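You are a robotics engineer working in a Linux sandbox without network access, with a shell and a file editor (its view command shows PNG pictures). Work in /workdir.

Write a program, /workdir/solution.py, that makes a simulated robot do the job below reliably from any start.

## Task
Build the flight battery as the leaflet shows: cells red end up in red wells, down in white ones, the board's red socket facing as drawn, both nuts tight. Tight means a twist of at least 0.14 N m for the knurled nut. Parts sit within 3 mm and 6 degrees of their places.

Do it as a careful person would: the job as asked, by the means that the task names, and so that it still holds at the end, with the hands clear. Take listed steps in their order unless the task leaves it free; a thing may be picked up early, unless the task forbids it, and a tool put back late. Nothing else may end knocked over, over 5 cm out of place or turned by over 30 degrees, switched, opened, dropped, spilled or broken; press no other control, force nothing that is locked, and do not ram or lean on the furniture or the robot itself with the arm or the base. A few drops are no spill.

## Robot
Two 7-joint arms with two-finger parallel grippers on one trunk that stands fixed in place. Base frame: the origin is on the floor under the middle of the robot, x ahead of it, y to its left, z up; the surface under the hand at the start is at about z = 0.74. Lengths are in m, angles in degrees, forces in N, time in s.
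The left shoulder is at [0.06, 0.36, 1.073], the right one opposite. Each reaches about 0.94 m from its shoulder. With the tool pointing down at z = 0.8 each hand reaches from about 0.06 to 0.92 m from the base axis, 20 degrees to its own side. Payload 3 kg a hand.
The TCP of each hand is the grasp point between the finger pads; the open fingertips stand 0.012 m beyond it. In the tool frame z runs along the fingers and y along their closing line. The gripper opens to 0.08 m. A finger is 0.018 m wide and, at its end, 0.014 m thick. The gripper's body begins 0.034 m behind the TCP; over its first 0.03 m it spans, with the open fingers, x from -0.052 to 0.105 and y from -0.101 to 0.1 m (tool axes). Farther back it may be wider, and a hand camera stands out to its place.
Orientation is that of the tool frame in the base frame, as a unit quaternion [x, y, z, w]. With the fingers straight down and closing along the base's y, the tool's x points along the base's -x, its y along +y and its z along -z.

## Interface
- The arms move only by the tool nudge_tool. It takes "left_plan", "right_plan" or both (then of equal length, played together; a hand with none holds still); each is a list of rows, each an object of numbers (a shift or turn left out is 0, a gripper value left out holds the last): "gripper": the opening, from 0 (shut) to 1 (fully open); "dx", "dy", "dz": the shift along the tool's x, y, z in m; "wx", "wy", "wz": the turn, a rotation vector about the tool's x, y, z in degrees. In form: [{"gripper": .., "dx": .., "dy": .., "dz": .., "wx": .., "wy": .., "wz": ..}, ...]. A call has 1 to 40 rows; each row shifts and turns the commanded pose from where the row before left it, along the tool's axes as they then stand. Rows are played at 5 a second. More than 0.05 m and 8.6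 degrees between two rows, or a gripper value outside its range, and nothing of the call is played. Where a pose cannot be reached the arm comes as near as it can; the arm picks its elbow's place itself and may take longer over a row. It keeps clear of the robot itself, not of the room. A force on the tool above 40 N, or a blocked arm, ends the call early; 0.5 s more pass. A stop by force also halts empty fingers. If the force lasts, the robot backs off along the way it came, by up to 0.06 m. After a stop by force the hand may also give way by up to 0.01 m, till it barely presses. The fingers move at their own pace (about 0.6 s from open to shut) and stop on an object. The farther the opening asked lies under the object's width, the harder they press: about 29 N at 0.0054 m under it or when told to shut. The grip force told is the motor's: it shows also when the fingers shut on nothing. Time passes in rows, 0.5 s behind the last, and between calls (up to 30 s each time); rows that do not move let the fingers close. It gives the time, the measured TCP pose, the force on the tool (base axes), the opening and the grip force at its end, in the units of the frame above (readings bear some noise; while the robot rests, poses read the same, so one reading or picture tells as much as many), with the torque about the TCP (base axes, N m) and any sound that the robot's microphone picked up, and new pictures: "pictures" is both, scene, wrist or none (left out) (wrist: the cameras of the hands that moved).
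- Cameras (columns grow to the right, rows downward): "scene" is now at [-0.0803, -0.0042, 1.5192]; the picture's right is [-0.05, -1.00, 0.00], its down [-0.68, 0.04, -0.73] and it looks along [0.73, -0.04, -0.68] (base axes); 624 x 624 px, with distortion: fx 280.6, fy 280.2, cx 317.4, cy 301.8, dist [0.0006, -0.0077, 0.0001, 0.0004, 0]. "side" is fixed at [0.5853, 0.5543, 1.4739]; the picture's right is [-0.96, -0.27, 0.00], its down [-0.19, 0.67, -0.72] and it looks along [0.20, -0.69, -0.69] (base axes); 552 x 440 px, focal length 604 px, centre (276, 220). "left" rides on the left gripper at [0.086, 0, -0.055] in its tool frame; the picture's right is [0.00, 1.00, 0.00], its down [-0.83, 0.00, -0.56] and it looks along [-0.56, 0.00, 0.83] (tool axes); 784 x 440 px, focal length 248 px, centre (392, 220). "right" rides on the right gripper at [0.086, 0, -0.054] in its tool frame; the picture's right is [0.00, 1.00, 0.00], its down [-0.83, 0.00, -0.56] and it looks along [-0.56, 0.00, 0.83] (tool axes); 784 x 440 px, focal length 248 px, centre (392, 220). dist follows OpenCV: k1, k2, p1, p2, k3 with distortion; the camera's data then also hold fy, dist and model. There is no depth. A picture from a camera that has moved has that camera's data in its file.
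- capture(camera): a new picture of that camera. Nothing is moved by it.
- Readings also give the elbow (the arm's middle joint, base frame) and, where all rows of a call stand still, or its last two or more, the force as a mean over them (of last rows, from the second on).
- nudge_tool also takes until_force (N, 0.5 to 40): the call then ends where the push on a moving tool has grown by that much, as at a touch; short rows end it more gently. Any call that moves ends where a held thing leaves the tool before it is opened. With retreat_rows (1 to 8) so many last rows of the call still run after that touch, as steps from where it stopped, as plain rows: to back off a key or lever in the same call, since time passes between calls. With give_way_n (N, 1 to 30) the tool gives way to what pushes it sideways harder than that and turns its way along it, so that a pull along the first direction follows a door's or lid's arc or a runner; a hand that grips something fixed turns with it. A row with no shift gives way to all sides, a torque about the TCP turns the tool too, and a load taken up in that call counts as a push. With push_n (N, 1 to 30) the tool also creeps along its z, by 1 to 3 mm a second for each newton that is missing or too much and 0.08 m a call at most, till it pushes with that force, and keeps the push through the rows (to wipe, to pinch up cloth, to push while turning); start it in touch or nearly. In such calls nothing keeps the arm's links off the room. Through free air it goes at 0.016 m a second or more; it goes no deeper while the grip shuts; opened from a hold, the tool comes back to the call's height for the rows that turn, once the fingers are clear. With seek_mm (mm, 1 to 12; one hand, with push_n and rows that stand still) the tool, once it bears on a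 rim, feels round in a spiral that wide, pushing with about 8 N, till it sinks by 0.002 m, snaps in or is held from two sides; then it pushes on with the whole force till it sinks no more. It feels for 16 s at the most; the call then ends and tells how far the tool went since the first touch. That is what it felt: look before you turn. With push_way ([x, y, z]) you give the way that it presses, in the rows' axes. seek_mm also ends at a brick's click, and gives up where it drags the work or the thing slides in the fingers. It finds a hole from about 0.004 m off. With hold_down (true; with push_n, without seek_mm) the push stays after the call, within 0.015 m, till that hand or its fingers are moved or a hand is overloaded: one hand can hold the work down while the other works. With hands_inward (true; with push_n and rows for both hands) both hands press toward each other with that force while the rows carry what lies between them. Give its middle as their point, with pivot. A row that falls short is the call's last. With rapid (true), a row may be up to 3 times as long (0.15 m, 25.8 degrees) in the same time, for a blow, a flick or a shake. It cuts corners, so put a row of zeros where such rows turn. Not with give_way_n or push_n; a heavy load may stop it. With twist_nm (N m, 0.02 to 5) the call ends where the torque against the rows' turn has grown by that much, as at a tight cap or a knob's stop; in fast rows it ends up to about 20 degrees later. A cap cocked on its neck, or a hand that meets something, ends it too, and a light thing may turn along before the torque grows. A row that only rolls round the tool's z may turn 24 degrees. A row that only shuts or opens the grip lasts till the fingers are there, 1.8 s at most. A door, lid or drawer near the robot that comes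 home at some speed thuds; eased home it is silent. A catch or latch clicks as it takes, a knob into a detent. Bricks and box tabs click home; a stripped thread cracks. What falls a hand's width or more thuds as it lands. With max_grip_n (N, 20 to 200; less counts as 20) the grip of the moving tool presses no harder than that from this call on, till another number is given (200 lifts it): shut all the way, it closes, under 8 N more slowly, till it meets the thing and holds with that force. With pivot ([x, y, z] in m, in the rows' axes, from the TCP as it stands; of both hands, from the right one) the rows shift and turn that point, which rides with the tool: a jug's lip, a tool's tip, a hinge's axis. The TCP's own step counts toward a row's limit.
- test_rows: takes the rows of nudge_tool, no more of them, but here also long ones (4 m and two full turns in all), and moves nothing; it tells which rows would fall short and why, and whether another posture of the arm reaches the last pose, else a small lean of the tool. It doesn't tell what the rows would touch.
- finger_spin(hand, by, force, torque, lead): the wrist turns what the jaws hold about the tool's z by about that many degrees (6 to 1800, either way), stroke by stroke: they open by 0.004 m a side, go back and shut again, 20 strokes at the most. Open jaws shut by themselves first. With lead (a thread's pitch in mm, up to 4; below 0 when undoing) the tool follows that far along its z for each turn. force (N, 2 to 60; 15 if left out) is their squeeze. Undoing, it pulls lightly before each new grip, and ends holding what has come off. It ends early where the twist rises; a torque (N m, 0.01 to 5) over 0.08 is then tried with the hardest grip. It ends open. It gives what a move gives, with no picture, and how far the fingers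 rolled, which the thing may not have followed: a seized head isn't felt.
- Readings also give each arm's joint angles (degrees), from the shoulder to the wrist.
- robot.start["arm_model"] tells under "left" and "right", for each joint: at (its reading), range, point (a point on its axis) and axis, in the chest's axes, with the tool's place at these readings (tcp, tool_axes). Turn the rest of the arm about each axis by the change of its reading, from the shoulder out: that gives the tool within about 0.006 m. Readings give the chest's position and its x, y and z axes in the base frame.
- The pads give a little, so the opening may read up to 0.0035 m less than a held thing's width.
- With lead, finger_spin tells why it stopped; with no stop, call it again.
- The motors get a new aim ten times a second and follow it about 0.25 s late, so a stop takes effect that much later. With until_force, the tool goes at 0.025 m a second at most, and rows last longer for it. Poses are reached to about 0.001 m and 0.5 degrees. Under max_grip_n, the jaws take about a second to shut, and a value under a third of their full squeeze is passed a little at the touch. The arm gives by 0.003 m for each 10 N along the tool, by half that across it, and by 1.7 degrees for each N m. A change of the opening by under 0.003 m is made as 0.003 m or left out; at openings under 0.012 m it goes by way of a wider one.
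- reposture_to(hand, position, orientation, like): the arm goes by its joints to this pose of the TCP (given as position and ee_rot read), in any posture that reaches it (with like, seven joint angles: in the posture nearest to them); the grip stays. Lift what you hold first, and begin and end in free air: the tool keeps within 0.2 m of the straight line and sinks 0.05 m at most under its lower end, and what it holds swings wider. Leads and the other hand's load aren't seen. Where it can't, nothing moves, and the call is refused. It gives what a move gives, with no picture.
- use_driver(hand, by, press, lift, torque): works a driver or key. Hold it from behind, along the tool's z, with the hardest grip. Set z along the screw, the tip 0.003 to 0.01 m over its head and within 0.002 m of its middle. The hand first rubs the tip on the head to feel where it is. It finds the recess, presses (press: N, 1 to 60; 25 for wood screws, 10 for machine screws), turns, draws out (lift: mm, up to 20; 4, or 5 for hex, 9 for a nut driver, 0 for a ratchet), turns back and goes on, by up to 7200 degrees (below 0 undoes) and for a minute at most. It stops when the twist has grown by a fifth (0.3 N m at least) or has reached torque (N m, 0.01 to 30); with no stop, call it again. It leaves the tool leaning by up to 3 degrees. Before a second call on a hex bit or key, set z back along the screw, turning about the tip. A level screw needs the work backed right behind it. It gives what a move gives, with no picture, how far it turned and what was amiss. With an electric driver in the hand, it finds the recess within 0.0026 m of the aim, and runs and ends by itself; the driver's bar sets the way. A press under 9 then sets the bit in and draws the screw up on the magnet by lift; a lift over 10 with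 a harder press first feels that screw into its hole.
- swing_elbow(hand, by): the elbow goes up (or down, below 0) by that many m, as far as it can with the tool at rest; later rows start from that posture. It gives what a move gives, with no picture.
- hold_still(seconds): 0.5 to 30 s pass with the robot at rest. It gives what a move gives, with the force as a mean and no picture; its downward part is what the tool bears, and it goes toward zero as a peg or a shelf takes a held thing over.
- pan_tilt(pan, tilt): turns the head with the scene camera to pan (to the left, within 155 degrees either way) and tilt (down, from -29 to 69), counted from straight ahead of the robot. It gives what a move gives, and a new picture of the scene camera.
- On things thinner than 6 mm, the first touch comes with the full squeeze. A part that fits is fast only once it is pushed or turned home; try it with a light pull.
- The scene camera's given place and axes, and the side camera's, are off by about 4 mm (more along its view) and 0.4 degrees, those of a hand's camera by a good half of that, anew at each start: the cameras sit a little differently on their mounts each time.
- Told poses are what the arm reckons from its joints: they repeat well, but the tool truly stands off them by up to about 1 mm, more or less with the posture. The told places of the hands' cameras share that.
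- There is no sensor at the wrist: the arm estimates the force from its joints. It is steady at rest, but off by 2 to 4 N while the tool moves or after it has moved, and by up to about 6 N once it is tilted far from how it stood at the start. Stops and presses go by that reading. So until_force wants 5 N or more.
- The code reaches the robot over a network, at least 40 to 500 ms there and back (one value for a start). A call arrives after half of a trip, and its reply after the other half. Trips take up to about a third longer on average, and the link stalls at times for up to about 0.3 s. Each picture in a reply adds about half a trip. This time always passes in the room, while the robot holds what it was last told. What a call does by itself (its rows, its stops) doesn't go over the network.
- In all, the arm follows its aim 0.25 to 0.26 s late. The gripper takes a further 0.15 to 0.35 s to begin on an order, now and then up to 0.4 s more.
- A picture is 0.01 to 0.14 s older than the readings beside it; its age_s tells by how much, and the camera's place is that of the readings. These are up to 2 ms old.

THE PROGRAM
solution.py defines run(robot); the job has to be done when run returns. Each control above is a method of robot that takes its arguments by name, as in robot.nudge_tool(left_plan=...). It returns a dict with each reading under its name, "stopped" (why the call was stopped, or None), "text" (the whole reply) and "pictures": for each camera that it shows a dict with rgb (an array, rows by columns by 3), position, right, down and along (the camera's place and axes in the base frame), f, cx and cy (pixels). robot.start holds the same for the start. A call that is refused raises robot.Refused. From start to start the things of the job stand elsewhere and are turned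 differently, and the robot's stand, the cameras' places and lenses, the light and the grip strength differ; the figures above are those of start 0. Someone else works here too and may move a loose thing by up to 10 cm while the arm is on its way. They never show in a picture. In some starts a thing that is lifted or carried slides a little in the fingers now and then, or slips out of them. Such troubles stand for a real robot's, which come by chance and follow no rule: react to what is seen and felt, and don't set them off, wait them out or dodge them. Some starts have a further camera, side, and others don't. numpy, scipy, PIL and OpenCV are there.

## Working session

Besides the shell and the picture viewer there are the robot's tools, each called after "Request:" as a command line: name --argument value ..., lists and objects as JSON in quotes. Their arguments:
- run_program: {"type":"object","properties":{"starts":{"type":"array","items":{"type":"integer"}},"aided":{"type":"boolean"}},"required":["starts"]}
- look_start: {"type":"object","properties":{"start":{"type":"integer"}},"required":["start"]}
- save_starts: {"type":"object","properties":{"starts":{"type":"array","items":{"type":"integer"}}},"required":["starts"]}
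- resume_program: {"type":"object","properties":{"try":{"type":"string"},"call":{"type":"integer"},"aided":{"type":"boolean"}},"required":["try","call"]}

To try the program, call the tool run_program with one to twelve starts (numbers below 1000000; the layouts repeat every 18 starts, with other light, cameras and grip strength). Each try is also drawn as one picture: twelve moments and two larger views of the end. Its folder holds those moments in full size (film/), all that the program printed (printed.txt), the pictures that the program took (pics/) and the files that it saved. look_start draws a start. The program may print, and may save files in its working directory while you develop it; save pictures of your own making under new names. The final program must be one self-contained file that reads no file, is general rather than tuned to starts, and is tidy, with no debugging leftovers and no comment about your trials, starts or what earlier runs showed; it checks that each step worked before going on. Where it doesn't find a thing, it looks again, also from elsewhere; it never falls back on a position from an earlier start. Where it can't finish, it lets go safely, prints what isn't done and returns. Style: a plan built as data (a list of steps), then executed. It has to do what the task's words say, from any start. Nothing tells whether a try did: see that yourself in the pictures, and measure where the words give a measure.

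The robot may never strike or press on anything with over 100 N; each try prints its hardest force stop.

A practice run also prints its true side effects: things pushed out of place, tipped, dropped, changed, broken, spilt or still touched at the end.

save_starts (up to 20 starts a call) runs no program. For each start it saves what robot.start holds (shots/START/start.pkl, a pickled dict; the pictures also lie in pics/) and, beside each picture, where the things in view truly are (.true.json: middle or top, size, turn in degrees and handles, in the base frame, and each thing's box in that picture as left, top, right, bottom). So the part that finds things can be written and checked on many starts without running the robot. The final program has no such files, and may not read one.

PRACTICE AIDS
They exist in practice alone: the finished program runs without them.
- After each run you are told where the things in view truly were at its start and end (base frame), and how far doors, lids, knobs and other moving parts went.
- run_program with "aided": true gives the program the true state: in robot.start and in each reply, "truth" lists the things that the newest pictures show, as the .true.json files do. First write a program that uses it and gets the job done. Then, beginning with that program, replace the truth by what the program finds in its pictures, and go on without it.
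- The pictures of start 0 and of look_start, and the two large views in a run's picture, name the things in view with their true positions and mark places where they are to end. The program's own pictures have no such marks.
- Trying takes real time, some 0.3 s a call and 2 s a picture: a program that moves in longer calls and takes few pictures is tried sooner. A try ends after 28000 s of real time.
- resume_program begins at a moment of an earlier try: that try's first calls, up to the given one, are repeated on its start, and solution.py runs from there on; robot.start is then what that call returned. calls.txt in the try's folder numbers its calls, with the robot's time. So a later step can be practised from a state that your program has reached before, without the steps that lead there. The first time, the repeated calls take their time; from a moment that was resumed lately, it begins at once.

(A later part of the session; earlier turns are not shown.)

```bash
cd /workdir; cat src/e_arms.py src/f_planning.py
```

```text
# -------------------------------------------------------------------- arms

SIDE = {"left": 1, "right": -1}
FULL_OPENING = 0.08
STILL = {"dz": 0.0}
PLAIN_POSTURE = [0, 12, 0, 105, 0, 62, 0]


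class Setback(Exception):
    """A step went wrong in a way that another attempt may mend."""


def other(hand):
    return "right" if hand == "left" else "left"


def shoulder(hand):
    return np.array([0.06, 0.36 * SIDE[hand], 1.073])


def lean_and_yaw(hand, tool):
    """A tool's lean from straight down, as a rotation vector, and its yaw as the wrist winds to it."""
    x, y, z = tool[:3, 2]
    lean = unit(np.array([y, -x, 0])) * np.degrees(np.arctan2(np.hypot(x, y), -z))
    upright = (rotated(-lean) @ tool)[:3, 0]
    middle = unwound_yaw(hand, tool[:3, 3])
    return lean, middle + wrap(heading(-upright) - middle)


def unwound_yaw(hand, position):
    """The yaw at which the wrist is in the middle of its range."""
    return heading(position - shoulder(hand)) - 45 * SIDE[hand]


def poses_between(hand, start, end, stride):
    """Tool poses along the straight way, close enough together to be rows."""
    (lean, yaw), (last_lean, last_yaw) = lean_and_yaw(hand, start), lean_and_yaw(hand, end)
    angle = np.linalg.norm(last_lean - lean) + abs(last_yaw - yaw)
    count = int(max(distance(start, end) / stride, angle / 8)) + 1
    return [pose(start[:3, 3] + t * (end[:3, 3] - start[:3, 3])) @ rotated(lean + t * (last_lean - lean))
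            @ downward((0, 0, 0), yaw + t * (last_yaw - yaw)) for t in np.arange(1, count + 1) / count]


def row(start, end):
    values = *apply(inverse(start), end[:3, 3]), *rotation_between(start, end)
    return dict(zip(("dx", "dy", "dz", "wx", "wy", "wz"), map(float, values)))


def jaws(opening):
    return {"gripper": opening / FULL_OPENING}


class Arms:
    """Both arms with their cameras, as the latest reply tells them."""

    def __init__(self, robot):
        self.robot, self.reply = robot, robot.start
        self.mounts, self.balances, self.calibrated = {}, {}, set()
        for hand in HANDS:
            picture = robot.start["pictures"][hand]
            eye = pose(picture["position"], np.column_stack([picture[axis] for axis in ("right", "down", "along")]))
            self.mounts[hand] = inverse(self.tool(hand)) @ eye

    def tool(self, hand):
        return pose(self.reply[f"{hand}_position"], Rotation.from_quat(self.reply[f"{hand}_ee_rot"]).as_matrix())

    def opening(self, hand):
        return self.reply[f"{hand}_gripper_width"]

    def view(self, hand):
        """The picture that came with the latest reply."""
        return View(self.reply["pictures"][hand], self.tool(hand), self.mounts[hand],
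                    self.opening(hand), self.balances.get(hand, np.ones(3)))

    def calibrate(self):
        """Learns from the latest pictures where the cameras really sit and what they make of the grey table."""
        for hand in HANDS:
            view = self.view(hand)
            if hand not in self.balances:
                colours, known = view.from_above(view.rgb, table_grid((0.58, 0.82, -0.3, 0.2), 0.01))
                grey = np.median(colours[known > 0], axis=0)
                self.balances[hand] = grey.mean() / grey
            if hand not in self.calibrated and (mount := true_mount(view)) is not None:
                self.mounts[hand] = mount
                self.calibrated.add(hand)

    def unwind(self, hand):
        """Brings a shoulder that has twisted itself back to a plain posture, with the tool where it is."""
        joints = self.reply[f"{hand}_joint angles"]
        if abs(joints[2]) > 35 or joints[1] < -10:
            with contextlib.suppress(self.robot.Refused):
                self.reply = self.robot.reposture_to(hand=hand, position=self.reply[f"{hand}_position"],
                                                     orientation=self.reply[f"{hand}_ee_rot"], like=PLAIN_POSTURE)

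    def rows(self, hand, way, stride=0.04):
        """The rows that lead from where the tool stands through the poses of the way."""
        poses = [self.tool(hand)]
        for end in way:
            poses += poses_between(hand, poses[-1], end, stride)
        return [row(a, b) for a, b in itertools.pairwise(poses)]

    def play(self, plans, look=False, **options):
        """Plays each hand's rows; tells whether they were stopped."""
        length = max(map(len, plans.values())) + look
        for first in range(0, length, 40):
            last = min(first + 40, length)
            self.reply = self.robot.nudge_tool(
                **{f"{hand}_plan": (rows + [STILL] * length)[first:last] for hand, rows in plans.items()},
                pictures="wrist" if look and last == length else "none", **options)
            if self.reply["stopped"]:
                return True
        return False


# ---------------------------------------------------------------- planning

PITCHES = (0, -8, -16, -24, -32, -40, 8, 16)
WORK_SPOT = np.array([0.63, 0.0])
HOVER = TABLE + 0.11        # the height of an empty hand that looks at a part


@dataclass(frozen=True, eq=False)
class Seat:
    """Where a part is to go: in the pack's frame, or in the base frame if it is on the table."""
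    name: str
    place: np.ndarray
    turns: tuple = (0, 180)     # the turns about its upright axis that will do
    entry: float = 0.0          # how far above its place it first meets something, in millimetres


@dataclass(frozen=True, eq=False)
class Grasp:
    hand: str
    part: Part
    grip: Grip
    yaw: float
    pitch: float

    @property
    def tool(self):
        height = self.grip.tips * MM + tips_below(self.pitch)
        return self.part.foot @ downward((self.grip.x * MM, self.grip.y * MM, height), self.yaw, self.pitch)

    @property
    def in_hand(self):
        return inverse(self.tool) @ self.part.pose


def tips_below(pitch):
    """How far the fingertips reach below the TCP."""
    return 0.012 * np.cos(np.radians(pitch)) + 0.009 * np.sin(np.radians(abs(pitch)))


def strain(hand, tool):
    """How hard a pose is for the arm: about 0 if it is easy, infinite if it is out of reach."""
    back = shoulder(hand) - apply(tool, (0, 0, -0.207))
    spare = 0.719 - np.linalg.norm(back - 0.088 * unit(back - (back @ tool[:3, 2]) * tool[:3, 2]))
    wound = abs(lean_and_yaw(hand, tool)[1] - unwound_yaw(hand, tool[:3, 3]))
    if spare < 0.008 or wound > 152:
        return np.inf
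    return max(0.04 - spare, 0) * 60 + (wound / 120) ** 4 + max(-tool[1, 3] * SIDE[hand], 0) * 5


def clearance(solids, frame, points):
    local = apply(inverse(frame), points) / MM
    local = local[(np.abs(local[:, :2]) < 150).all(1)]
    return min(solid.gap(local).min(initial=100) for solid in solids if solid.filled) * MM


def lowest(solids, frame):
    return min(apply(frame, solid.corners() * MM)[:, 2].min() for solid in solids)


def room(tool, opening, obstacles):
    """How far the hand stays from the obstacles, and its body from the table."""
    fingers = finger_solids(round(opening, 3))
    if lowest(fingers, tool) < TABLE + MM:
        return -np.inf
    return min(clearance(fingers + HAND_BODY, tool, obstacles), lowest(HAND_BODY, tool) - TABLE)


def pose_cost(hand, tool, opening, obstacles, least):
    cost = strain(hand, tool)
    if np.isinf(cost):
        return cost
    gap = room(tool, opening, obstacles)
    return cost + max(0.012 - gap, 0) * 400 if gap >= least else np.inf


def best_placing(hand, part, in_hand, width, place, turns, obstacles):
    """The least costly way to put a held part in its place: its cost and the part's pose."""
    centre = flat(*place[:3, 3], heading(place[:3, 0]))
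    closing = (inverse(centre) @ place @ inverse(in_hand))[:3, 1]
    square = 0 if part.name not in ("cell", "nut") or abs(place[2, 2]) < 0.5 else 90 - heading(closing)
    poses = [centre @ turn("z", square + yaw) @ inverse(centre) @ place for yaw in turns]
    return min(((pose_cost(hand, final @ inverse(in_hand), width + 0.003, obstacles, -0.001), final)
                for final in poses), key=lambda option: option[0])


def handovers_needed(in_hand, place):
    """How often a held cell has to change hands until its free end is the one that goes down."""
    if in_hand[:3, 2] @ in_hand[:3, 3] * place[2, 2] > 0:
        return 1
    return 0 if abs(in_hand[2, 2]) > 0.6 else 2


def grasps(part, obstacles, least=0.002):
    """The grasps of a part that leave the hand so much room, with their costs, the best first."""
    options = []
    for hand, grip, pitch in itertools.product(HANDS, part.rest.grips, PITCHES):
        for yaw in grip.yaws:
            grasp = Grasp(hand, part, grip, yaw, pitch)
            cost = pose_cost(hand, grasp.tool, grip.opening * MM, obstacles, least)
            if cost < np.inf and strain(hand, lifted(grasp.tool, HOVER)) < np.inf:
                options.append((cost + abs(pitch) / 8 + grip.cost, grasp))
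    return sorted(options, key=lambda option: option[0])


def best_grasp(bench, parts, place, turns, shunned):
    """The best way to take one of the parts for this place, unlike the shunned tool poses; None if there is none.

    If no grasp will do for the place, any is given by which the part can be taken elsewhere.
    """
    best, least = None, np.inf
    for margin in (0.002, -0.003):
        for part in parts:
            obstacles = bench.obstacles(part)
            for cost, grasp in grasps(part, obstacles, margin):
                if cost >= least:
                    break
                cost += 15 * sum(distance(tool, grasp.tool) < 0.02 and angle_between(tool, grasp.tool) < 25
                                 for tool in shunned)
                changes = handovers_needed(grasp.in_hand, place) if part.name == "cell" else 0
                cost += 50 * changes or min(best_placing(grasp.hand, part, grasp.in_hand, grasp.grip.width * MM,
                                                         place, turns, obstacles)[0], 200)
                if cost < least:
                    best, least = grasp, cost
        if best:
            return best
    return None


def spot_cost(frame, askew):
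    return 20 * np.linalg.norm(frame[:2, 3] - WORK_SPOT) + 80 * max(frame[0, 3] - 0.71, 0) + askew / 20


def free_places(bench, part, yaws):
    """Poses on the table in which the part has room, with their costs, the best first."""
    space, options = bench.free_space(part), []
    outline = apply(part.rest.lie, surface(part.solids[:2])[::3])
    for (x, y, _), yaw in itertools.product(table_grid((0.51, 0.78, -0.24, 0.25), 0.015).reshape(-1, 3), yaws):
        foot = flat(x, y, TABLE, yaw)
        gap = bench.at(space, apply(foot, outline)).min()
        if gap > 0.012:
            options.append((spot_cost(foot, abs(yaw - 90)) + max(0.05 - gap, 0) * 60, foot @ part.rest.lie))
    return sorted(options, key=lambda option: option[0])


def nut_turner(pack, stud):
    """The hand for the nut on this stud, and the yaw at which its camera points away from the pack."""
    outward = pack[:3, 0] * np.sign(stud)
    return "left" if outward[1] > 0 else "right", heading(-outward)


def over_nut(pack, stud, yaw, pitch=0.0):
    return downward(apply(pack, (stud * MM, 0, (NUT_SEAT + 2.5) * MM + tips_below(pitch))), yaw, pitch)


def work_cost(pack, obstacles, takings):
    """How much a pack standing there would hinder the work on its nuts and the taking of the flat parts."""
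    cost = 0.0
    for stud in STUDS:
        hand, yaw = nut_turner(pack, stud)
        middle = unwound_yaw(hand, pack[:3, 3])
        tools = [over_nut(pack, stud, yaw, -45)] + [over_nut(pack, stud, middle + by) for by in (-120, -40, 40, 120)]
        cost += np.mean([pose_cost(hand, tool, 0.03, obstacles, 0.008) for tool in tools])
    block = apply(pack, surface((Solid(0, 0, 114, 58, 15, 40, STUD_TOP),)))
    for options in takings:
        least = options[0][0] + 20
        for price, grasp in options:
            if price < least:
                least = min(least, price + max(0.025 - clearance(HAND_BODY, grasp.tool, block), 0) * 400)
        cost += least - options[0][0]
    return cost


def work_spot(bench):
    """The pose in which the pack is best built; None if there is no room for it."""
    base, best, least = bench.pack, None, np.inf
    takings = [grasps(part, bench.obstacles(base, part))[:20]
               for part in bench.parts if part.name not in ("base", "cell")]
    obstacles, askew = bench.obstacles(base), abs(heading(base.pose[:3, 0]) % 180 - 90)
    options = [(spot_cost(base.pose, askew) - 1.5, base.pose)] if askew < 30 else []
    for cost, pack in options + free_places(bench, base, (90, 75, 105, 60, 120))[:150]:
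        if cost < least:
            cost += work_cost(pack, obstacles, filter(None, takings))
            if cost < least:
                best, least = pack, cost
    return best


def handover_poses(bench, giver, in_hand):
    """Both hands' poses at which a cell, held level, goes from one to the other end first."""
    obstacles, side = bench.obstacles(), SIDE[giver]
    free_end = np.sign(in_hand[:3, 2] @ in_hand[:3, 3])
    level = [turn("x", 90 * side * free_end) @ turn("z", roll) for roll in range(0, 360, 10)]

    def oddness(cell):
        lean, yaw = lean_and_yaw(giver, shift(*WORK_SPOT, 1.0) @ cell @ inverse(in_hand))
        return np.linalg.norm(lean) + abs(yaw) / 2

    cell, space, options = min(level, key=oddness), bench.free_space(), []
    for point in table_grid((0.52, 0.7, -0.16, 0.17), 0.04).reshape(-1, 3):
        middle = pose(point + (0, 0, 0.21))
        giving = middle @ cell @ inverse(in_hand)
        taking = middle @ shift(y=-side * (CELL_END - 7) * MM) @ turn("x", 90 * side) @ downward((0, 0, 0))
        cost = pose_cost(giver, giving, 0.04, obstacles, 0.015) + pose_cost(other(giver), taking, 0.04, obstacles, 0.015)
        options.append((cost - 40 * min(bench.at(space, point), 0.1), giving, taking))
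    cost, giving, taking = min(options, key=lambda option: option[0])
    return (giving, taking) if cost < np.inf else None


def route(hand, start, goal, opening, load, obstacles):
    """The lowest way up, across and down that leaves the hand and its load room; None if there is none."""
    def clear(tool):
        if load:
            frame = tool @ load.pose
            if min(clearance(load.solids, frame, obstacles), lowest(load.solids, frame) - TABLE) < 0.01:
                return False
        return room(tool, opening, obstacles) > 0.01

    for level in TABLE + np.array((0.07, 0.09, 0.11, 0.13, 0.16, 0.2, 0.26, 0.34)):
        up, over = lifted(start, level), lifted(goal, level)
        nearer = (min(up[0, 3], over[0, 3]) - 0.08, *(up + over)[1:3, 3] / 2)
        for turning in ([], [pose(up[:3, 3], over[:3, :3])], [pose(over[:3, 3], up[:3, :3])],
                        [pose(nearer, up[:3, :3]), pose(nearer, over[:3, :3])]):
            way = [up, *turning, over]
            if all(strain(hand, tool) < np.inf for tool in turning) and clear(up) and clear(over) and all(
                    clear(tool) for a, b in itertools.pairwise(way) for tool in poses_between(hand, a, b, 0.015)):
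                return [*way, goal]
    return None
```

```bash
cd /workdir; cat src/g_job.py src/h_plan.py
```

```text
# --------------------------------------------------------------------- job

SURVEYS = (((0.53, 0.20, 1.08, -10), (0.70, 0.18, 1.08, -5), (0.58, 0.32, 1.07, 0)),
           ((0.50, 0.14, 1.05, 5), (0.62, 0.15, 1.06, 10), (0.72, 0.30, 1.07, 5)))
PARKING = (0.64, 0.46, 1.07)
TOUCH = 7.0         # newtons
AIMS = ((0, 0), (0, 0), (1.1, 0), (-1.1, 0), (0, 1.1), (0, -1.1), (2.2, 0), (-2.2, 0))     # millimetres
THREAD_PITCH = 0.0007
RUN_DOWN = 1890     # degrees; that leaves a nut half a turn above the board
TIGHT_GRIP = 30     # newtons; the pads slip on a nut at about 0.01 N m for each newton


def roll_rows(degrees, lead=THREAD_PITCH):
    count = int(np.ceil(abs(degrees) / 23))
    return [{"wz": degrees / count, "dz": lead * degrees / count / 360}] * count


class Job:
    """The actions that the plan is made of."""

    def __init__(self, robot):
        self.arms, self.bench = Arms(robot), Bench()
        self.held = dict.fromkeys(HANDS)
        self.tried = []     # the grasps of the present step
        self.wound = {}     # how far each nut has been run down

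    # ---- moving

    def move(self, hand, *way, stride=0.04, opening=None, **options):
        """Goes through the poses of the way; with until_force, tells whether a touch ended it."""
        rows = self.arms.rows(hand, way, min(stride, 0.016) if self.held[hand] else stride)
        if opening is not None:
            rows[0] |= jaws(opening)
        stopped = self.arms.play({hand: rows}, **options)
        self.check_hold(hand)
        if stopped and "until_force" not in options:
            raise Setback(f"the {hand} arm was stopped: {self.arms.reply['stopped']}")
        tool = self.arms.tool(hand)
        if not stopped and (distance(tool, way[-1]) > 0.005 or angle_between(tool, way[-1]) > 4):
            raise Setback(f"the {hand} arm fell short")
        return stopped

    def feel(self, hand, goal, what):
        """Goes gently to a goal where nothing should be in the way."""
        start = self.arms.tool(hand)
        if self.move(hand, goal, stride=0.005, until_force=TOUCH + 2):
            self.move(hand, start, stride=0.01)
            raise Setback(f"the fingers met something on their way to the {what}")

    def check_hold(self, hand):
        part = self.held[hand]
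        if part and "left the tool" in (self.arms.reply["stopped"] or ""):
            self.arms.play({hand: [STILL] * 5})
        if part and self.arms.opening(hand) < min(grip.width for grip in part.rest.grips) * MM / 2:
            self.held[hand] = None
            raise Setback(f"the {part.name} slipped out of the {hand} hand")

    def set_jaws(self, hand, opening):
        self.arms.play({hand: [jaws(opening)]})

    def shut_on(self, hand, width, what, **options):
        """Shuts the jaws, and opens them again if there is nothing of that width between them."""
        opening = self.arms.opening(hand)
        self.arms.play({hand: [jaws(0)]}, **options)
        if abs(self.arms.opening(hand) - width * MM) > 0.003:
            self.set_jaws(hand, min(opening, FULL_OPENING))
            raise Setback(f"the fingers missed the {what}")

    def travel(self, hand, goal, opening=None, **options):
        """Goes up, across and down to the goal, clear of all that is known."""
        width = max(opening or 0, self.arms.opening(hand))
        way = route(hand, self.arms.tool(hand), goal, width, self.held[hand], self.bench.obstacles())
        if way is None:
            raise Setback(f"no clear way for the {hand} hand")
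        if opening is not None:
            self.move(hand, way.pop(0))
        self.move(hand, *way, opening=opening, **options)

    def rise(self, hand, **options):
        tool = self.arms.tool(hand)
        self.move(hand, lifted(tool, max(HOVER, tool[2, 3] + 0.035)), stride=0.015, **options)

    def park(self, hand):
        goal = downward(np.multiply(PARKING, (1, SIDE[hand], 1)))
        if distance(self.arms.tool(hand), goal) > 0.02:
            self.travel(hand, goal)
        self.arms.unwind(hand)

    # ---- looking

    def view(self, hand):
        view, part = self.arms.view(hand), self.held[hand]
        return view.behind([(part.solids, view.tool @ part.pose)]) if part else view

    def look_around(self, stops):
        views = []
        for x, y, z, pitch in stops:
            goals = {hand: downward((x, y * SIDE[hand], z), 0, pitch) for hand in HANDS}
            plans = {hand: self.arms.rows(hand, [lifted(self.arms.tool(hand), z), goals[hand]]) for hand in HANDS}
            for rows in plans.values():
                rows[-1] |= jaws(FULL_OPENING)
            if self.arms.play({hand: rows + [STILL] * 2 for hand, rows in plans.items()}, look=True):
                raise Setback(f"the arms were stopped: {self.arms.reply['stopped']}")
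            self.arms.calibrate()
            views += [self.arms.view(hand) for hand in HANDS]
        return views

    def survey(self):
        """Finds all parts, from further places if one is missing."""
        views = []
        for stops in SURVEYS:
            views += self.look_around(stops)
            self.bench.read(views)
            if not self.bench.missing():
                break
        self.stand_clear()
        if not self.bench.named("base"):
            raise Setback("the base is nowhere to be seen")
        self.bench.mapped = self.bench.mapped or not self.bench.missing()

    def locate(self, part, hand):
        """Corrects the pose of a resting part by the hand's latest picture."""
        seen, was = self.bench.look_for(part, self.view(hand)), part.pose
        if seen.quality < SEEN:
            raise Setback(f"the {part.name} is not where it was")
        same_rest = seen.rest is part.rest
        part.rest, part.pose, part.askew = seen.rest, seen.pose, seen.askew
        if distance(was, part.pose) > 0.015 or not same_rest:
            raise Setback(f"the {part.name} has moved")

    def measure(self, hand):
        """Corrects how the held part sits in the hand by the latest picture."""
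        view, part = self.arms.view(hand), self.held[hand]

        def fitted(slide, spread):
            axes = np.abs(part.pose[:3, :3].T)
            return fit([view], part.solids, view.tool @ shift(z=slide * MM) @ part.pose,
                       (*axes @ spread[:3], *axes @ spread[3:]), self.bench.things(), NEAR_REACHES)

        result = fitted(0, (1, 0.3, 0.4, 0.4, 0.7, 1.5))
        if result.quality < 0.8:
            slid = best_of(fitted(slide, (3, 0.5, 3, 1.5, 4, 2)) for slide in (0, 4, 8, 12, -4))
            result = slid if slid.quality > result.quality + 0.08 else result
        if result.quality < 0.4:
            raise Setback(f"the {part.name} has shifted in the {hand} hand")
        part.pose = inverse(view.tool) @ result.pose

    # ---- handling

    def pick(self, grasp):
        hand, part = grasp.hand, grasp.part
        self.tried.append(grasp.tool)
        self.park(other(hand))
        self.travel(hand, lifted(grasp.tool, max(HOVER, grasp.tool[2, 3] + 0.05)), grasp.grip.opening * MM, look=True)
        self.locate(part, hand)
        self.move(hand, lifted(grasp.tool, self.arms.tool(hand)[2, 3]))
        self.feel(hand, grasp.tool, part.name)
        self.shut_on(hand, grasp.grip.width, part.name)
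        self.bench.parts.remove(part)
        self.take(hand, part, grasp.tool)

    def take(self, hand, part, tool):
        """Notes a part as held; the fingers have drawn it to their middle along their closing line."""
        now = self.arms.tool(hand)
        part.pose = shift(y=-apply(inverse(now), tool[:3, 3])[1]) @ inverse(now) @ part.pose
        self.held[hand], part.askew = part, False

    def release(self, hand):
        """Lets go; gives the part, with its pose in the base frame."""
        part, self.held[hand] = self.held[hand], None
        part.pose = self.arms.tool(hand) @ part.pose
        self.set_jaws(hand, min(self.arms.opening(hand) + 0.0045, FULL_OPENING))
        return part

    def set_down(self, hand, places, turns):
        """Puts the held part on the table, in the first of the places that the hand can serve."""
        part, obstacles = self.held[hand], self.bench.obstacles()
        for place in places:
            cost, final = best_placing(hand, part, part.pose, self.arms.opening(hand), place, turns, obstacles)
            if cost < np.inf:
                goal = final @ inverse(part.pose)
                self.travel(hand, raised(goal, 0.025))
                self.move(hand, raised(goal, -0.006), stride=0.004, until_force=TOUCH)
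                self.bench.parts.append(self.release(hand))
                self.rise(hand)
                return
        raise Setback(f"no room to set the {part.name} down")

    def put_aside(self, hand):
        """Puts the held part down wherever there is room, the way up that is easiest for the hand."""
        part = self.held[hand]
        if part is not self.bench.pack:
            part.rest, _ = nearest_rest(part.name, turn("y", 180) @ part.pose)
        places = [place for _, place in free_places(self.bench, part, (90,))]
        self.set_down(hand, places[:60], ALL_ROUND[::2] if part.name in ("cell", "nut") else (0, 180))

    def hand_over(self, giver):
        """Passes the held cell to the other hand, which takes it by its free end."""
        taker, cell = other(giver), self.held[giver]
        poses = handover_poses(self.bench, giver, cell.pose)
        if poses is None:
            raise Setback("no room to turn the cell over")
        giving, taking = poses
        self.travel(giver, giving, look=True)
        self.measure(giver)
        frame = self.arms.tool(giver) @ cell.pose
        free_end = np.sign(cell.pose[:3, 2] @ cell.pose[:3, 3])
        taking[:3, 3] = apply(frame, (0, 0, free_end * (CELL_END - 7) * MM))
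        self.travel(taker, taking @ shift(z=-0.07), 0.04)
        self.check_hold(giver)
        self.feel(taker, taking, "cell")
        self.shut_on(taker, CELL_WIDTH, "cell")
        self.held[giver], cell.pose = None, frame
        self.take(taker, cell, taking)
        self.set_jaws(giver, 0.04)
        self.move(giver, self.arms.tool(giver) @ shift(z=-0.07), stride=0.02)
        self.park(giver)
        return taker

    def insert(self, hand, seat):
        """Lowers the held part onto its seat, aiming by the hand's camera; gives its pose in the pack."""
        part, pack = self.held[hand], self.bench.pack
        cost, final = best_placing(hand, part, part.pose, self.arms.opening(hand), pack.pose @ seat.place,
                                   seat.turns, self.bench.obstacles())
        if cost == np.inf:
            raise Setback(f"the {hand} hand can't put the {part.name} in as it holds it")
        place = inverse(pack.pose) @ final

        def above(height, aim=(0, 0)):
            tool = raised(pack.pose @ place @ inverse(part.pose), height * MM)
            return pose(turn("z", heading(tool[:3, 1]) - 90)[:3, :2] @ aim * MM) @ tool

        def look_again():
            self.measure(hand)
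            self.locate(pack, hand)

        over_studs = STUD_TOP + 14 - lowest(part.solids, place) / MM
        self.travel(hand, above(over_studs), look=True)
        look_again()
        self.move(hand, above(over_studs))
        for aim in AIMS:
            self.move(hand, above(seat.entry + 6), stride=0.005, until_force=TOUCH + 2, look=True)
            look_again()
            self.move(hand, above(seat.entry + 3, aim), above(-3, aim), stride=0.003, until_force=TOUCH, look=True)
            if self.arms.tool(hand)[2, 3] < above(max(1.5, seat.entry / 4))[2, 3]:
                return place
        raise Setback(f"the {part.name} doesn't go home")

    def seated(self, hand, seat):
        """Whether the hand's latest picture shows the seat's part in its place; notes it either way."""
        bench, (rest, _) = self.bench, nearest_rest(seat.name, seat.place)
        self.locate(bench.pack, hand)
        bench.fill(seat, ())
        sunk = self.wound.get(seat, 0) / 360 * THREAD_PITCH
        expected = bench.pack.pose @ raised(seat.place, -sunk)
        result = fit([self.view(hand)], rest.solids, expected, (1, 1, 0.7, 1, 1, 1), bench.things(*bench.named(seat.name)))
        if result.quality < SEEN or result.count < 12 or distance(result.pose, expected) > 0.003:
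            return False
        bench.parts = [part for part in bench.parts if part is bench.pack or distance(part.pose, expected) > 0.01]
        solids = (disc(0, 0, NUT_WIDTH, NUT_SEAT - THREAD_START, NUT_HEIGHT),) if seat.name == "nut" else rest.solids
        bench.fill(seat, tuple(solid.placed(seat.place) for solid in solids))
        return True

    def inspect(self, seat):
        """Looks whether a part has come to sit on the seat."""
        pack = self.bench.pack.pose
        spot = apply(pack, (*seat.place[:2, 3], (STUD_TOP + 45) * MM))
        outward = pack[:3, 1] * np.sign(seat.place[1, 3]) if seat.name == "cell" else (-1, 0)
        hand = "left" if spot[1] > 0 else "right"
        self.park(other(hand))
        self.travel(hand, downward(spot, wrap(heading(outward)) / 2 * (seat.name == "cell")), 0.06, look=True)
        return self.seated(hand, seat)

    # ---- the steps

    def set_up_base(self):
        """Moves the base to where both hands can work on it."""
        base, spot = self.bench.pack, work_spot(self.bench)
        if spot is None:
            raise Setback("no room to work on the base")
        if spot is not base.pose:
            grasp = best_grasp(self.bench, [base], spot, (0, 180), self.tried)
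            if grasp is None:
                raise Setback("the base can't be taken")
            self.pick(grasp)
            self.set_down(grasp.hand, [spot], (0, 180))
            self.move(grasp.hand, raised(self.arms.tool(grasp.hand), 0.02), look=True)
            self.locate(base, grasp.hand)

    def mount(self, seat):
        """Fetches a part, first of all one that has fallen onto the pack, and puts it on its seat."""
        if self.tried and self.inspect(seat):
            return
        self.wound[seat] = 0
        parts = self.bench.named(seat.name)
        parts = [part for part in parts if self.bench.on_pack(part.pose)] or parts
        grasp = best_grasp(self.bench, parts, self.bench.pack.pose @ seat.place, seat.turns, self.tried)
        if grasp is None:
            raise Setback(f"no {seat.name} can be taken")
        hand = grasp.hand
        self.pick(grasp)
        while seat.name == "cell" and handovers_needed(self.held[hand].pose, seat.place):
            hand = self.hand_over(hand)
        self.insert(hand, seat)
        self.release(hand)
        self.rise(hand, look=True)
        if not self.seated(hand, seat):
            raise Setback(f"the {seat.name} is not in its place")

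    def screw_on(self, seat):
        """Puts a nut on its stud and turns it down in long strokes, while it still runs freely."""
        self.mount(seat)
        pack, stud = self.bench.pack, seat.place[0, 3] / MM
        hand, _ = nut_turner(pack.pose, stud)

        def start(height=0.0):
            yaw = unwound_yaw(hand, apply(pack.pose, seat.place[:3, 3])) + 135
            return raised(over_nut(pack.pose, stud, yaw), height)

        self.park(other(hand))
        self.travel(hand, start(0.035), 0.03, look=True)
        self.locate(pack, hand)
        self.move(hand, start(0.035))
        self.feel(hand, start(0.002), "nut")
        while self.wound[seat] < RUN_DOWN:
            self.move(hand, start(0.002), start())
            self.shut_on(hand, NUT_WIDTH, "nut")
            self.arms.play({hand: roll_rows(270) + [STILL, jaws(0.03)] + roll_rows(-270, 0)}, look=True)
            self.wound[seat] += 270
            self.locate(pack, hand)
        self.rise(hand, look=True)
        if not self.seated(hand, seat):
            raise Setback("the nut has not gone down its stud")

    def tighten(self, stud):
        """Turns a nut until the pads slip on it, while the other hand holds the pack by the other nut."""
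        pack = self.bench.pack
        turner, _ = nut_turner(pack.pose, stud)
        self.park(turner)
        for hand, x, pitch, twist in ((other(turner), -stud, -45, 180), (turner, stud, 0, 32)):
            def goal(height=0.0):
                return raised(over_nut(pack.pose, x, nut_turner(pack.pose, stud)[1] + twist, pitch), height)

            self.travel(hand, goal(0.035), 0.034, look=True)
            self.locate(pack, hand)
            self.move(hand, goal(0.035))
            self.feel(hand, goal(), "nut")
            self.shut_on(hand, NUT_WIDTH, "nut", max_grip_n=TIGHT_GRIP)
        start = self.arms.tool(turner)

        def stroke(**options):
            stopped = self.arms.play({turner: roll_rows(64)}, **options)
            self.set_jaws(turner, 0.028)
            self.move(turner, start)
            self.shut_on(turner, NUT_WIDTH, "nut")
            return stopped

        for _ in range(12):
            stroke()
        resisted = []
        while sum(resisted[-5:]) < 3:
            if len(resisted) == 30:
                raise Setback("the nut doesn't come tight")
            resisted.append(stroke(twist_nm=0.25))
        stroke()
        for hand in (turner, other(turner)):
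            self.set_jaws(hand, 0.034)
            self.rise(hand)
            self.park(hand)

    def stand_clear(self):
        for hand in HANDS:
            self.park(hand)

    def let_go(self):
        """Frees both hands, setting down what they carry, and takes them out of the way."""
        for hand in sorted(HANDS, key=lambda hand: self.held[hand] is not None):
            if self.held[hand]:
                self.put_aside(hand)
            elif self.arms.tool(hand)[2, 3] < 1.0:
                self.set_jaws(hand, min(self.arms.opening(hand) + 0.006, FULL_OPENING))
                tool = self.arms.tool(hand)
                self.move(hand, tool @ shift(z=-0.05) if tool[2, 2] > -0.3 else raised(tool, 0.035), stride=0.015)
            self.park(hand)


# -------------------------------------------------------------------- plan

@dataclass(frozen=True)
class Step:
    name: str
    action: object
    arguments: tuple = ()


def cell_step(x, y):
    way_up = "up" if WELLS[x, y] == "red" else "down"
    place = shift(x * MM, y * MM, (WELL_FLOOR + CELL_END) * MM) @ turn("x", 0 if way_up == "up" else 180)
    return Step(f"cell red end {way_up} in the well at ({x:g}, {y:g})", Job.mount,
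                (Seat("cell", place, entry=WELL_TOP - WELL_FLOOR),))


def nut_step(number, stud):
    seat = Seat("nut", shift(stud * MM, 0, THREAD_START * MM), (0, 90, 180, 270), STUD_TOP - THREAD_START)
    return Step(f"screw nut {number} on", Job.screw_on, (seat,))


PLAN = [
    Step("find the parts", Job.survey),
    Step("set up the base", Job.set_up_base),
    *(cell_step(*well) for colour in ("red", "white") for well in WELLS if WELLS[well] == colour),
    Step("spacer", Job.mount, (Seat("spacer", shift(z=SPACER_SEAT * MM), (0, 180), STUD_TOP - SPACER_SEAT),)),
    Step("board", Job.mount, (Seat("board", shift(z=BOARD_SEAT * MM), (0,), STUD_TOP - BOARD_SEAT),)),
    *(nut_step(number, stud) for number, stud in enumerate(STUDS, 1)),
    *(Step(f"tighten nut {number}", Job.tighten, (stud,)) for number, stud in enumerate(STUDS, 1)),
    Step("hands clear", Job.stand_clear),
]
ATTEMPTS = 8


def carry_out(job, step):
    """Does a step; after a setback it frees the hands, looks at the table anew and tries again."""
    job.tried = []
    for attempt in range(ATTEMPTS):
        try:
            if attempt:
                job.let_go()
                job.survey()
            step.action(job, *step.arguments)
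            return True
        except (Setback, job.arms.robot.Refused) as trouble:
            print(f"{step.name}: {trouble}")
    return False


def run(robot):
    job = Job(robot)
    for number, step in enumerate(PLAN):
        if not carry_out(job, step):
            with contextlib.suppress(Setback, robot.Refused):
                job.let_go()
            print("Not done:", "; ".join(step.name for step in PLAN[number:]))
            return
    print("The flight battery is built.")
```

```bash
cd /workdir/dev; for f in lib.py data.py t13.py t14.py t20.py t21.py t27.py t35.py t36.py; do echo "#### $f"; cat $f; done; ls ../runs; ls ../runs | tail -1 | xargs -I{} ls ../runs/{}; nproc
```

```text
#### lib.py
import sys, glob
sys.path.insert(0,'/workdir/dev')
from data import *
import types
_src=''.join(open(f).read() for f in sorted(glob.glob('/workdir/src/[a-z]_*.py')))
open('/tmp/sol_all.py','w').write(_src)
sys.path.insert(0,'/tmp')
from sol_all import *
np.set_printoptions(suppress=True,precision=2,linewidth=200)
def tool_of(e,h): return pose(e[h+'_position'],Rotation.from_quat(e[h+'_ee_rot']).as_matrix())
def cam_of(c): return pose(c['position'],np.column_stack([c['right'],c['down'],c['along']]))
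def wb(im):
    m=np.median(im[40:280,150:630].reshape(-1,3),0); return (m.mean()/m).astype(np.float32)
def overlay(view,solids,frame,others=(),k=5,pad=12,edges_of=visible_edges):
    E=edges_of(view,solids,frame,others); uv=view.project(apply(frame,E[0]))
    n,off,ok=match_edges(view,frame,E,2)
    lo=np.maximum(np.floor(uv.min(0)-pad),0).astype(int); hi=np.ceil(uv.max(0)+pad).astype(int)
    im=cv2.resize(view.rgb[lo[1]:hi[1],lo[0]:hi[0]].clip(0,255).astype(np.uint8),None,fx=k,fy=k,interpolation=cv2.INTER_CUBIC)
    for p,o,g in zip(uv,off,ok):
        q=((p-lo+0.5)*k-0.5); cv2.circle(im,(int(round(q[0])),int(round(q[1]))),1,(0,255,255) if g and abs(o)<1 else (255,0,255),-1)
    return im
def sheet(ims,path='/workdir/view/a.png',W=1800):
    rows=[];cur=[];w=0
    for im in ims:
        if w+im.shape[1]>W and cur: rows.append(cur);cur=[];w=0
        cur.append(im);w+=im.shape[1]
    rows.append(cur)
    out=[]
    for r in rows:
        H=max(i.shape[0] for i in r); row=np.zeros((H,max(W,sum(i.shape[1] for i in r)),3),np.uint8); x=0
        for i in r: row[:i.shape[0],x:x+i.shape[1]]=i; x+=i.shape[1]
        out.append(row[:,:W])
    Image.fromarray(np.vstack(out)).save(path)
def show(T): return '%s yaw %.2f tilt %s'%(T[:3,3]*1000,heading(T[:3,0]),np.degrees(T[:2,2]))
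def start_views(s):
    d=start(s); V=[]
    for h in HANDS:
        c=d['pictures'][h]; T=tool_of(d,h); M=inverse(T)@cam_of(c); bal=wb(c['rgb'])
        M2=true_mount(View(c,T,M,d[h+'_gripper_width'],bal))
        V.append(View(c,T,M2,d[h+'_gripper_width'],bal)); V[-1].D=M2@inverse(M)
    return V
def start_truth(s):
    out={}
    for f in glob.glob(f'/workdir/shots/{s}/pics/*.true.json'):
        j=json.load(open(f))
        for v in j.values():
            if isinstance(v,list):
                for t in v:
                    if isinstance(t,dict) and 'centre' in t: out[(t['name'],tuple(t['centre']))]=t
    return list(out.values())
class FakeRobot:
    def __init__(s,start): s.start=start
def run_dir(start): return sorted(glob.glob(f'/workdir/runs/*_start{start}'))[-1].split('/')[-1]
def survey_views(s,cache={}):
    """calibrated views of the survey run of layout s"""
    R=replies(sorted(glob.glob(f'/workdir/runs/01[67]_start{36+s}'))[-1].split('/')[-1])
    for e in R:
        for h in HANDS:
            if h in e['pictures']: rgb(e,h)
    a=Arms(FakeRobot(R[0])); f=f'/tmp/mounts{s}.pkl'
    try: M=pickle.load(open(f,'rb'))
    except Exception:
        M={}
        for h in HANDS:
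            M[h]=[]
            for e in R: a.reply=e; M[h].append(true_mount(a.view(h)))
        pickle.dump(M,open(f,'wb'))
    a.all_mounts=M; a.told=dict(a.mounts)
    for h in HANDS:
        ms=[m for m in M[h] if m is not None]; a.mounts[h]=ms[0]
    V=[]
    for e in R[1:]:
        a.reply=e; V+=[a.view(h) for h in HANDS]
    return a,V,{(t['name'],tuple(t['centre'])):t for e in R for t in e.get('truth',[])}.values()
#### data.py
import pickle, glob, numpy as np, json
from PIL import Image
def replies(run):
    """replies of a run that have pictures, with rgb attached"""
    d=sorted(glob.glob(f'/workdir/runs/{run}*'))[-1]
    L=pickle.load(open(d+'/log.pkl','rb'))
    files={}
    for f in sorted(glob.glob(d+'/pics/*.json')):
        if 'true' in f: continue
        j=json.load(open(f)); cam=f[:-5].split('_')[-1]
        files.setdefault(cam,[]).append((np.array(j['position']),j.get('age_s'),f[:-5]+'.png'))
    out=[]
    for i,e in enumerate(L):
        for cam,c in e['pictures'].items():
            for k,(p,age,f) in enumerate(files.get(cam,[])):
                if np.abs(p-c['position']).max()<2e-4:
                    c['file']=f; files[cam]=files[cam][k+1:]; break
        e['i']=i
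        if e['pictures']: out.append(e)
    return out
def rgb(e,cam):
    c=e['pictures'][cam]
    if 'rgb' not in c: c['rgb']=np.array(Image.open(c['file']).convert('RGB'))
    return c
def start(s): return pickle.load(open(f'/workdir/shots/{s}/start.pkl','rb'))
#### t13.py
from lib import *
import time
NAME={'base':'pack base','spacer':'cell spacer','board':'contact board','nut':'knurled nut','cell':'flight cell'}
def rebalance(V):
    P=table_grid((0.58,0.82,-0.3,0.2),0.01)
    for v in V:
        c,k=v.from_above(v.rgb,P); g=np.median(c[k>0],0); v.rgb=v.rgb*(g.mean()/g).astype(np.float32)
def picture(b,k=2):
    im=np.dstack([(np.sqrt(b.heights/0.27)*255),b.top*90,(b.footprint(b.things())==0)*255]).astype(np.uint8)
    return cv2.resize(im[::-1,::-1],None,fx=k,fy=k,interpolation=cv2.INTER_NEAREST)
if __name__=='__main__':
  ims=[]
  for s in range(18):
    a,V,T=survey_views(s); rebalance(V); t=time.time(); b=Bench(); b.read(V); b.mapped=True
    print(s,'%.1fs'%(time.time()-t),b.missing(),' '.join('%s%d %.2f'%(p.name[:2],RESTS.index(p.rest),p.quality)+(' [%.0f]'%(1000*min(np.linalg.norm(p.pose[:2,3]-t['centre'][:2]) for t in T if t['name']==NAME[p.name])) if T else '') for p in b.parts))
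    ims.append(picture(b)); pickle.dump(([(RESTS.index(p.rest),p.pose) for p in b.parts],b.heights,b.top,b.sleeves),open(f'/tmp/bench{s}.pkl','wb'))
  sheet(ims,W=1860)
#### t14.py
from lib import *
import time
def load(s):
    P,H,top=pickle.load(open(f'/tmp/bench{s}.pkl','rb')); b=Bench(); P=[Part(RESTS[i],p) for i,p in P]
    b.base,b.loose,b.heights,b.top=P[0],P[1:],H,top
    return b
def gs(g): return 'NONE' if g is None else '%s%d%s'%(g.hand[0],g.pitch,'!' if g.grip.cost else '')
SEATS=[Seat('cell',shift(x*MM,y*MM,(WELL_FLOOR+CELL_END)*MM)@turn('x',0 if c=='red' else 180)) for want in ('red','white') for (x,y),c in WELLS.items() if c==want]
SEATS+=[Seat('spacer',shift(z=0.06)),Seat('board',shift(z=0.071),(0,))]+[Seat('nut',shift(x*MM,0,0.0775),(0,90,180,270)) for x in STUDS]
if __name__=='__main__':
  for s in range(18):
    b=load(s); t=time.time(); pack=work_spot(b); c=0; t1=time.time()-t
    out='%d spot %.3f %.3f %.0f cost %.1f %.1fs '%(s,*pack[:2,3],heading(pack[:3,0]),c,t1)
    if pack is not b.base.pose: out+=gs(best_grasp(b,[b.base],pack,(0,180)))
    else: out+='stay'
    b.base.pose=pack; t=time.time()
    for seat in SEATS:
        parts=[p for p in b.loose if p.name==seat.name]
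        g=best_grasp(b,parts,pack@seat.place,seat.turns); out+=' | '+gs(g)
        p=g.part if g else parts[0]
        if g and p.name=='cell': out+='*'*handovers_needed(g.in_hand,seat.place)
        if g and p.name=='cell' and handovers_needed(g.in_hand,seat.place): H=handover_poses(b,g.hand,g.in_hand); out+=str(H and H[1][:2,3])
        b.loose.remove(p); b.built.append(Part(p.rest,seat.place))
    print(out,'%.0fs'%(time.time()-t))
#### t20.py
import pickle,sys,glob,numpy as np
np.set_printoptions(suppress=True,precision=2,linewidth=220)
d=sorted(glob.glob(f'/workdir/runs/{sys.argv[1]}*'))[-1]
L=pickle.load(open(d+'/log.pkl','rb'))
from scipy.spatial.transform import Rotation as R
for i in range(int(sys.argv[2]),min(int(sys.argv[3]),len(L))):
    e=L[i]; a=e['args']; s=''
    for h in ('left','right'):
        if h+'_plan' in a:
            rows=a[h+'_plan']; M=R.from_quat(e[h+'_ee_rot']).as_matrix()
            s+=' %s n%d wz%.0f g%s pos %s yaw %.0f w%.1f F%s T%s'%(h[0],len(rows),sum(r.get('wz',0) for r in rows),[round(r['gripper'],2) for r in rows if 'gripper' in r],np.array(e[h+'_position'])*1000,np.degrees(np.arctan2(-M[1,0],-M[0,0])),e[h+'_gripper_width']*1000,e[h+'_contact_force'],e[h+'_wrist_torque'])
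    nuts=[(t['yaw'],t['centre'][2]) for t in e.get('truth',[]) if t['name'] in('knurled nut','pack base')]
    print(i,'%.1f'%e['t'],e['call'][:5],s,{k:v for k,v in a.items() if 'plan' not in k and k!='pictures'},(e.get('stopped') or '')[:40],nuts if nuts and e['pictures'] else '')
#### t21.py
from lib import *
def state_view(run,i,k=0):
    R={e['i']:e for e in replies(run)}; d=sorted(glob.glob(f'/workdir/runs/{run}*'))[-1]
    S=[s for s in pickle.load(open(d+'/states.pkl','rb')) if s['i']==i]
    s=S[k]; e=R[i]; h=[h for h in HANDS if h in e['pictures']][0]
    v=View(rgb(e,h),tool_of(e,h),s['mounts'][h],e[h+'_gripper_width'],s['balances'][h])
    if s['kind']=='locate' and s['held'][h]: v.in_front.append((RESTS[s['held'][h][0]].solids,v.tool@s['held'][h][1]))
    return s,e,v
if __name__=='__main__':
    ims=[]
    for run,i,k in [('019_start2',302,0),('019_start2',67,0),('019_start2',56,0),('019_start3',118,0),('019_start2',124,0)]:
        s,e,v=state_view(run,i,k); P=s['before'] if s['kind']=='locate' else v.tool@s['before']
        ims.append(overlay(v,RESTS[s['rest']].solids,P,[(RESTS[r].solids,p) for r,p in s['things']],k=3,pad=40))
    sheet(ims,W=1600)
#### t27.py
from cal import *
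ims=[]
def crop(s,z=4,pad=10):
    v=view_of(s); uv=v.project(apply(before(s),surface(RESTS[s['rest']].solids)))
    lo=np.maximum(uv.min(0)-pad,0).astype(int); hi=(uv.max(0)+pad).astype(int)
    return cv2.resize(v.rgb[lo[1]:hi[1],lo[0]:hi[0]].clip(0,255).astype(np.uint8),None,fx=z,fy=z,interpolation=cv2.INTER_CUBIC)
if __name__=='__main__':
    B=[s for s in C if s['rest']==5]
    sheet([crop([s for s in B if s['kind']=='locate'][k],z=5) for k in (0,3)]+[crop([s for s in B if s['kind']=='measure'][k],z=3) for k in (0,9)],W=1700)
#### t35.py
"""per nut: true turn in the run-down and in each short stroke"""
import pickle,glob,sys,numpy as np
for d in sorted(sum((glob.glob('/workdir/runs/%s*'%a) for a in sys.argv[1:]),[])):
    L=pickle.load(open(d+'/log.pkl','rb'))
    if 'truth' not in L[0]: continue
    def rel(e,c):
        n=min([t for t in e['truth'] if t['name']=='knurled nut'],key=lambda t:np.linalg.norm(np.array(t['centre'])-c)); b=[t for t in e['truth'] if t['name']=='pack base']
        return n['yaw']-(b[0]['yaw'] if b else 0)
    S={'left':[],'right':[]}
    for i,e in enumerate(L):
        for h in S:
            rows=e['args'].get(h+'_plan',[])
            if rows and set(rows[0])=={'wz','dz'} and rows[0]['wz']>0:
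                cmd=sum(r.get('wz',0) for r in rows if r.get('wz',0)>0); c=np.array(e[h+'_position'])
                try: S[h].append((cmd,(rel(L[i-1],c)-rel(e,c)+40)%360-40,'twist_nm' in e['args'],bool(e['stopped'])))
                except Exception: pass
    for h,s in S.items():
        if s: print(d.split('_')[-1],h[0],'long %4.0f/%4.0f'%(sum(t for c,t,_,_ in s if c>100),sum(c for c,t,_,_ in s if c>100)),'total %4.0f'%sum(t for c,t,_,_ in s),' '.join('%.0f%s'%(t,'*' if st else '' if tw else '.') for c,t,tw,st in s if c<100))
#### t36.py
import pickle,glob,sys,numpy as np
d=sorted(glob.glob('/workdir/runs/%s*'%sys.argv[1]))[-1]
L=pickle.load(open(d+'/log.pkl','rb'))
last=None
for i,e in enumerate(L):
    if i<int(sys.argv[2]) or 'truth' not in e: continue
    T=e['truth']
    def f(n): return ' '.join('%s/%d/%d'%(','.join('%.0f'%(z*1000) for z in (t['foot_top_z'][0],t['centre'][2],t['foot_top_z'][1])),t['tilt'],t['yaw']) if n=='knurled nut' else '%s/%d'%(','.join('%.0f'%(z*1000) for z in (t['foot_top_z'][0],t['centre'][2],t['foot_top_z'][1])),t['tilt']) for t in T if t['name']==n)
    s='base %s spacer %s board %s nuts %s'%(f('pack base'),f('cell spacer'),f('contact board'),f('knurled nut'))
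    cells=[t['foot_top_z'][1] for t in T if t['name']=='flight cell']
    if s!=last and any(set(r)=={'wz','dz'} for h in('left','right') for r in e['args'].get(h+'_plan',[])): print(i,s,np.round(np.array(cells)*1000-800).astype(int))
    last=s
001_start0
003_start1
004_start12
005_start12
006_start12
007_start12
008_start12
009_start12
010_start12
011_start12
012_start12
013_start12
014_start12
015_start30
016_start36
016_start37
016_start38
016_start39
016_start40
016_start41
016_start42
016_start43
016_start44
017_start45
017_start46
017_start47
017_start48
017_start49
017_start50
017_start51
017_start52
017_start53
018_start12
019_start1
019_start2
019_start3
019_start4
020_start10
020_start11
020_start13
020_start14
020_start15
020_start16
020_start17
020_start5
020_start6
020_start7
020_start8
020_start9
calls.txt
film
film.png
log.pkl
notes.txt
pics
printed.txt
solution.py
states.pkl
2
```

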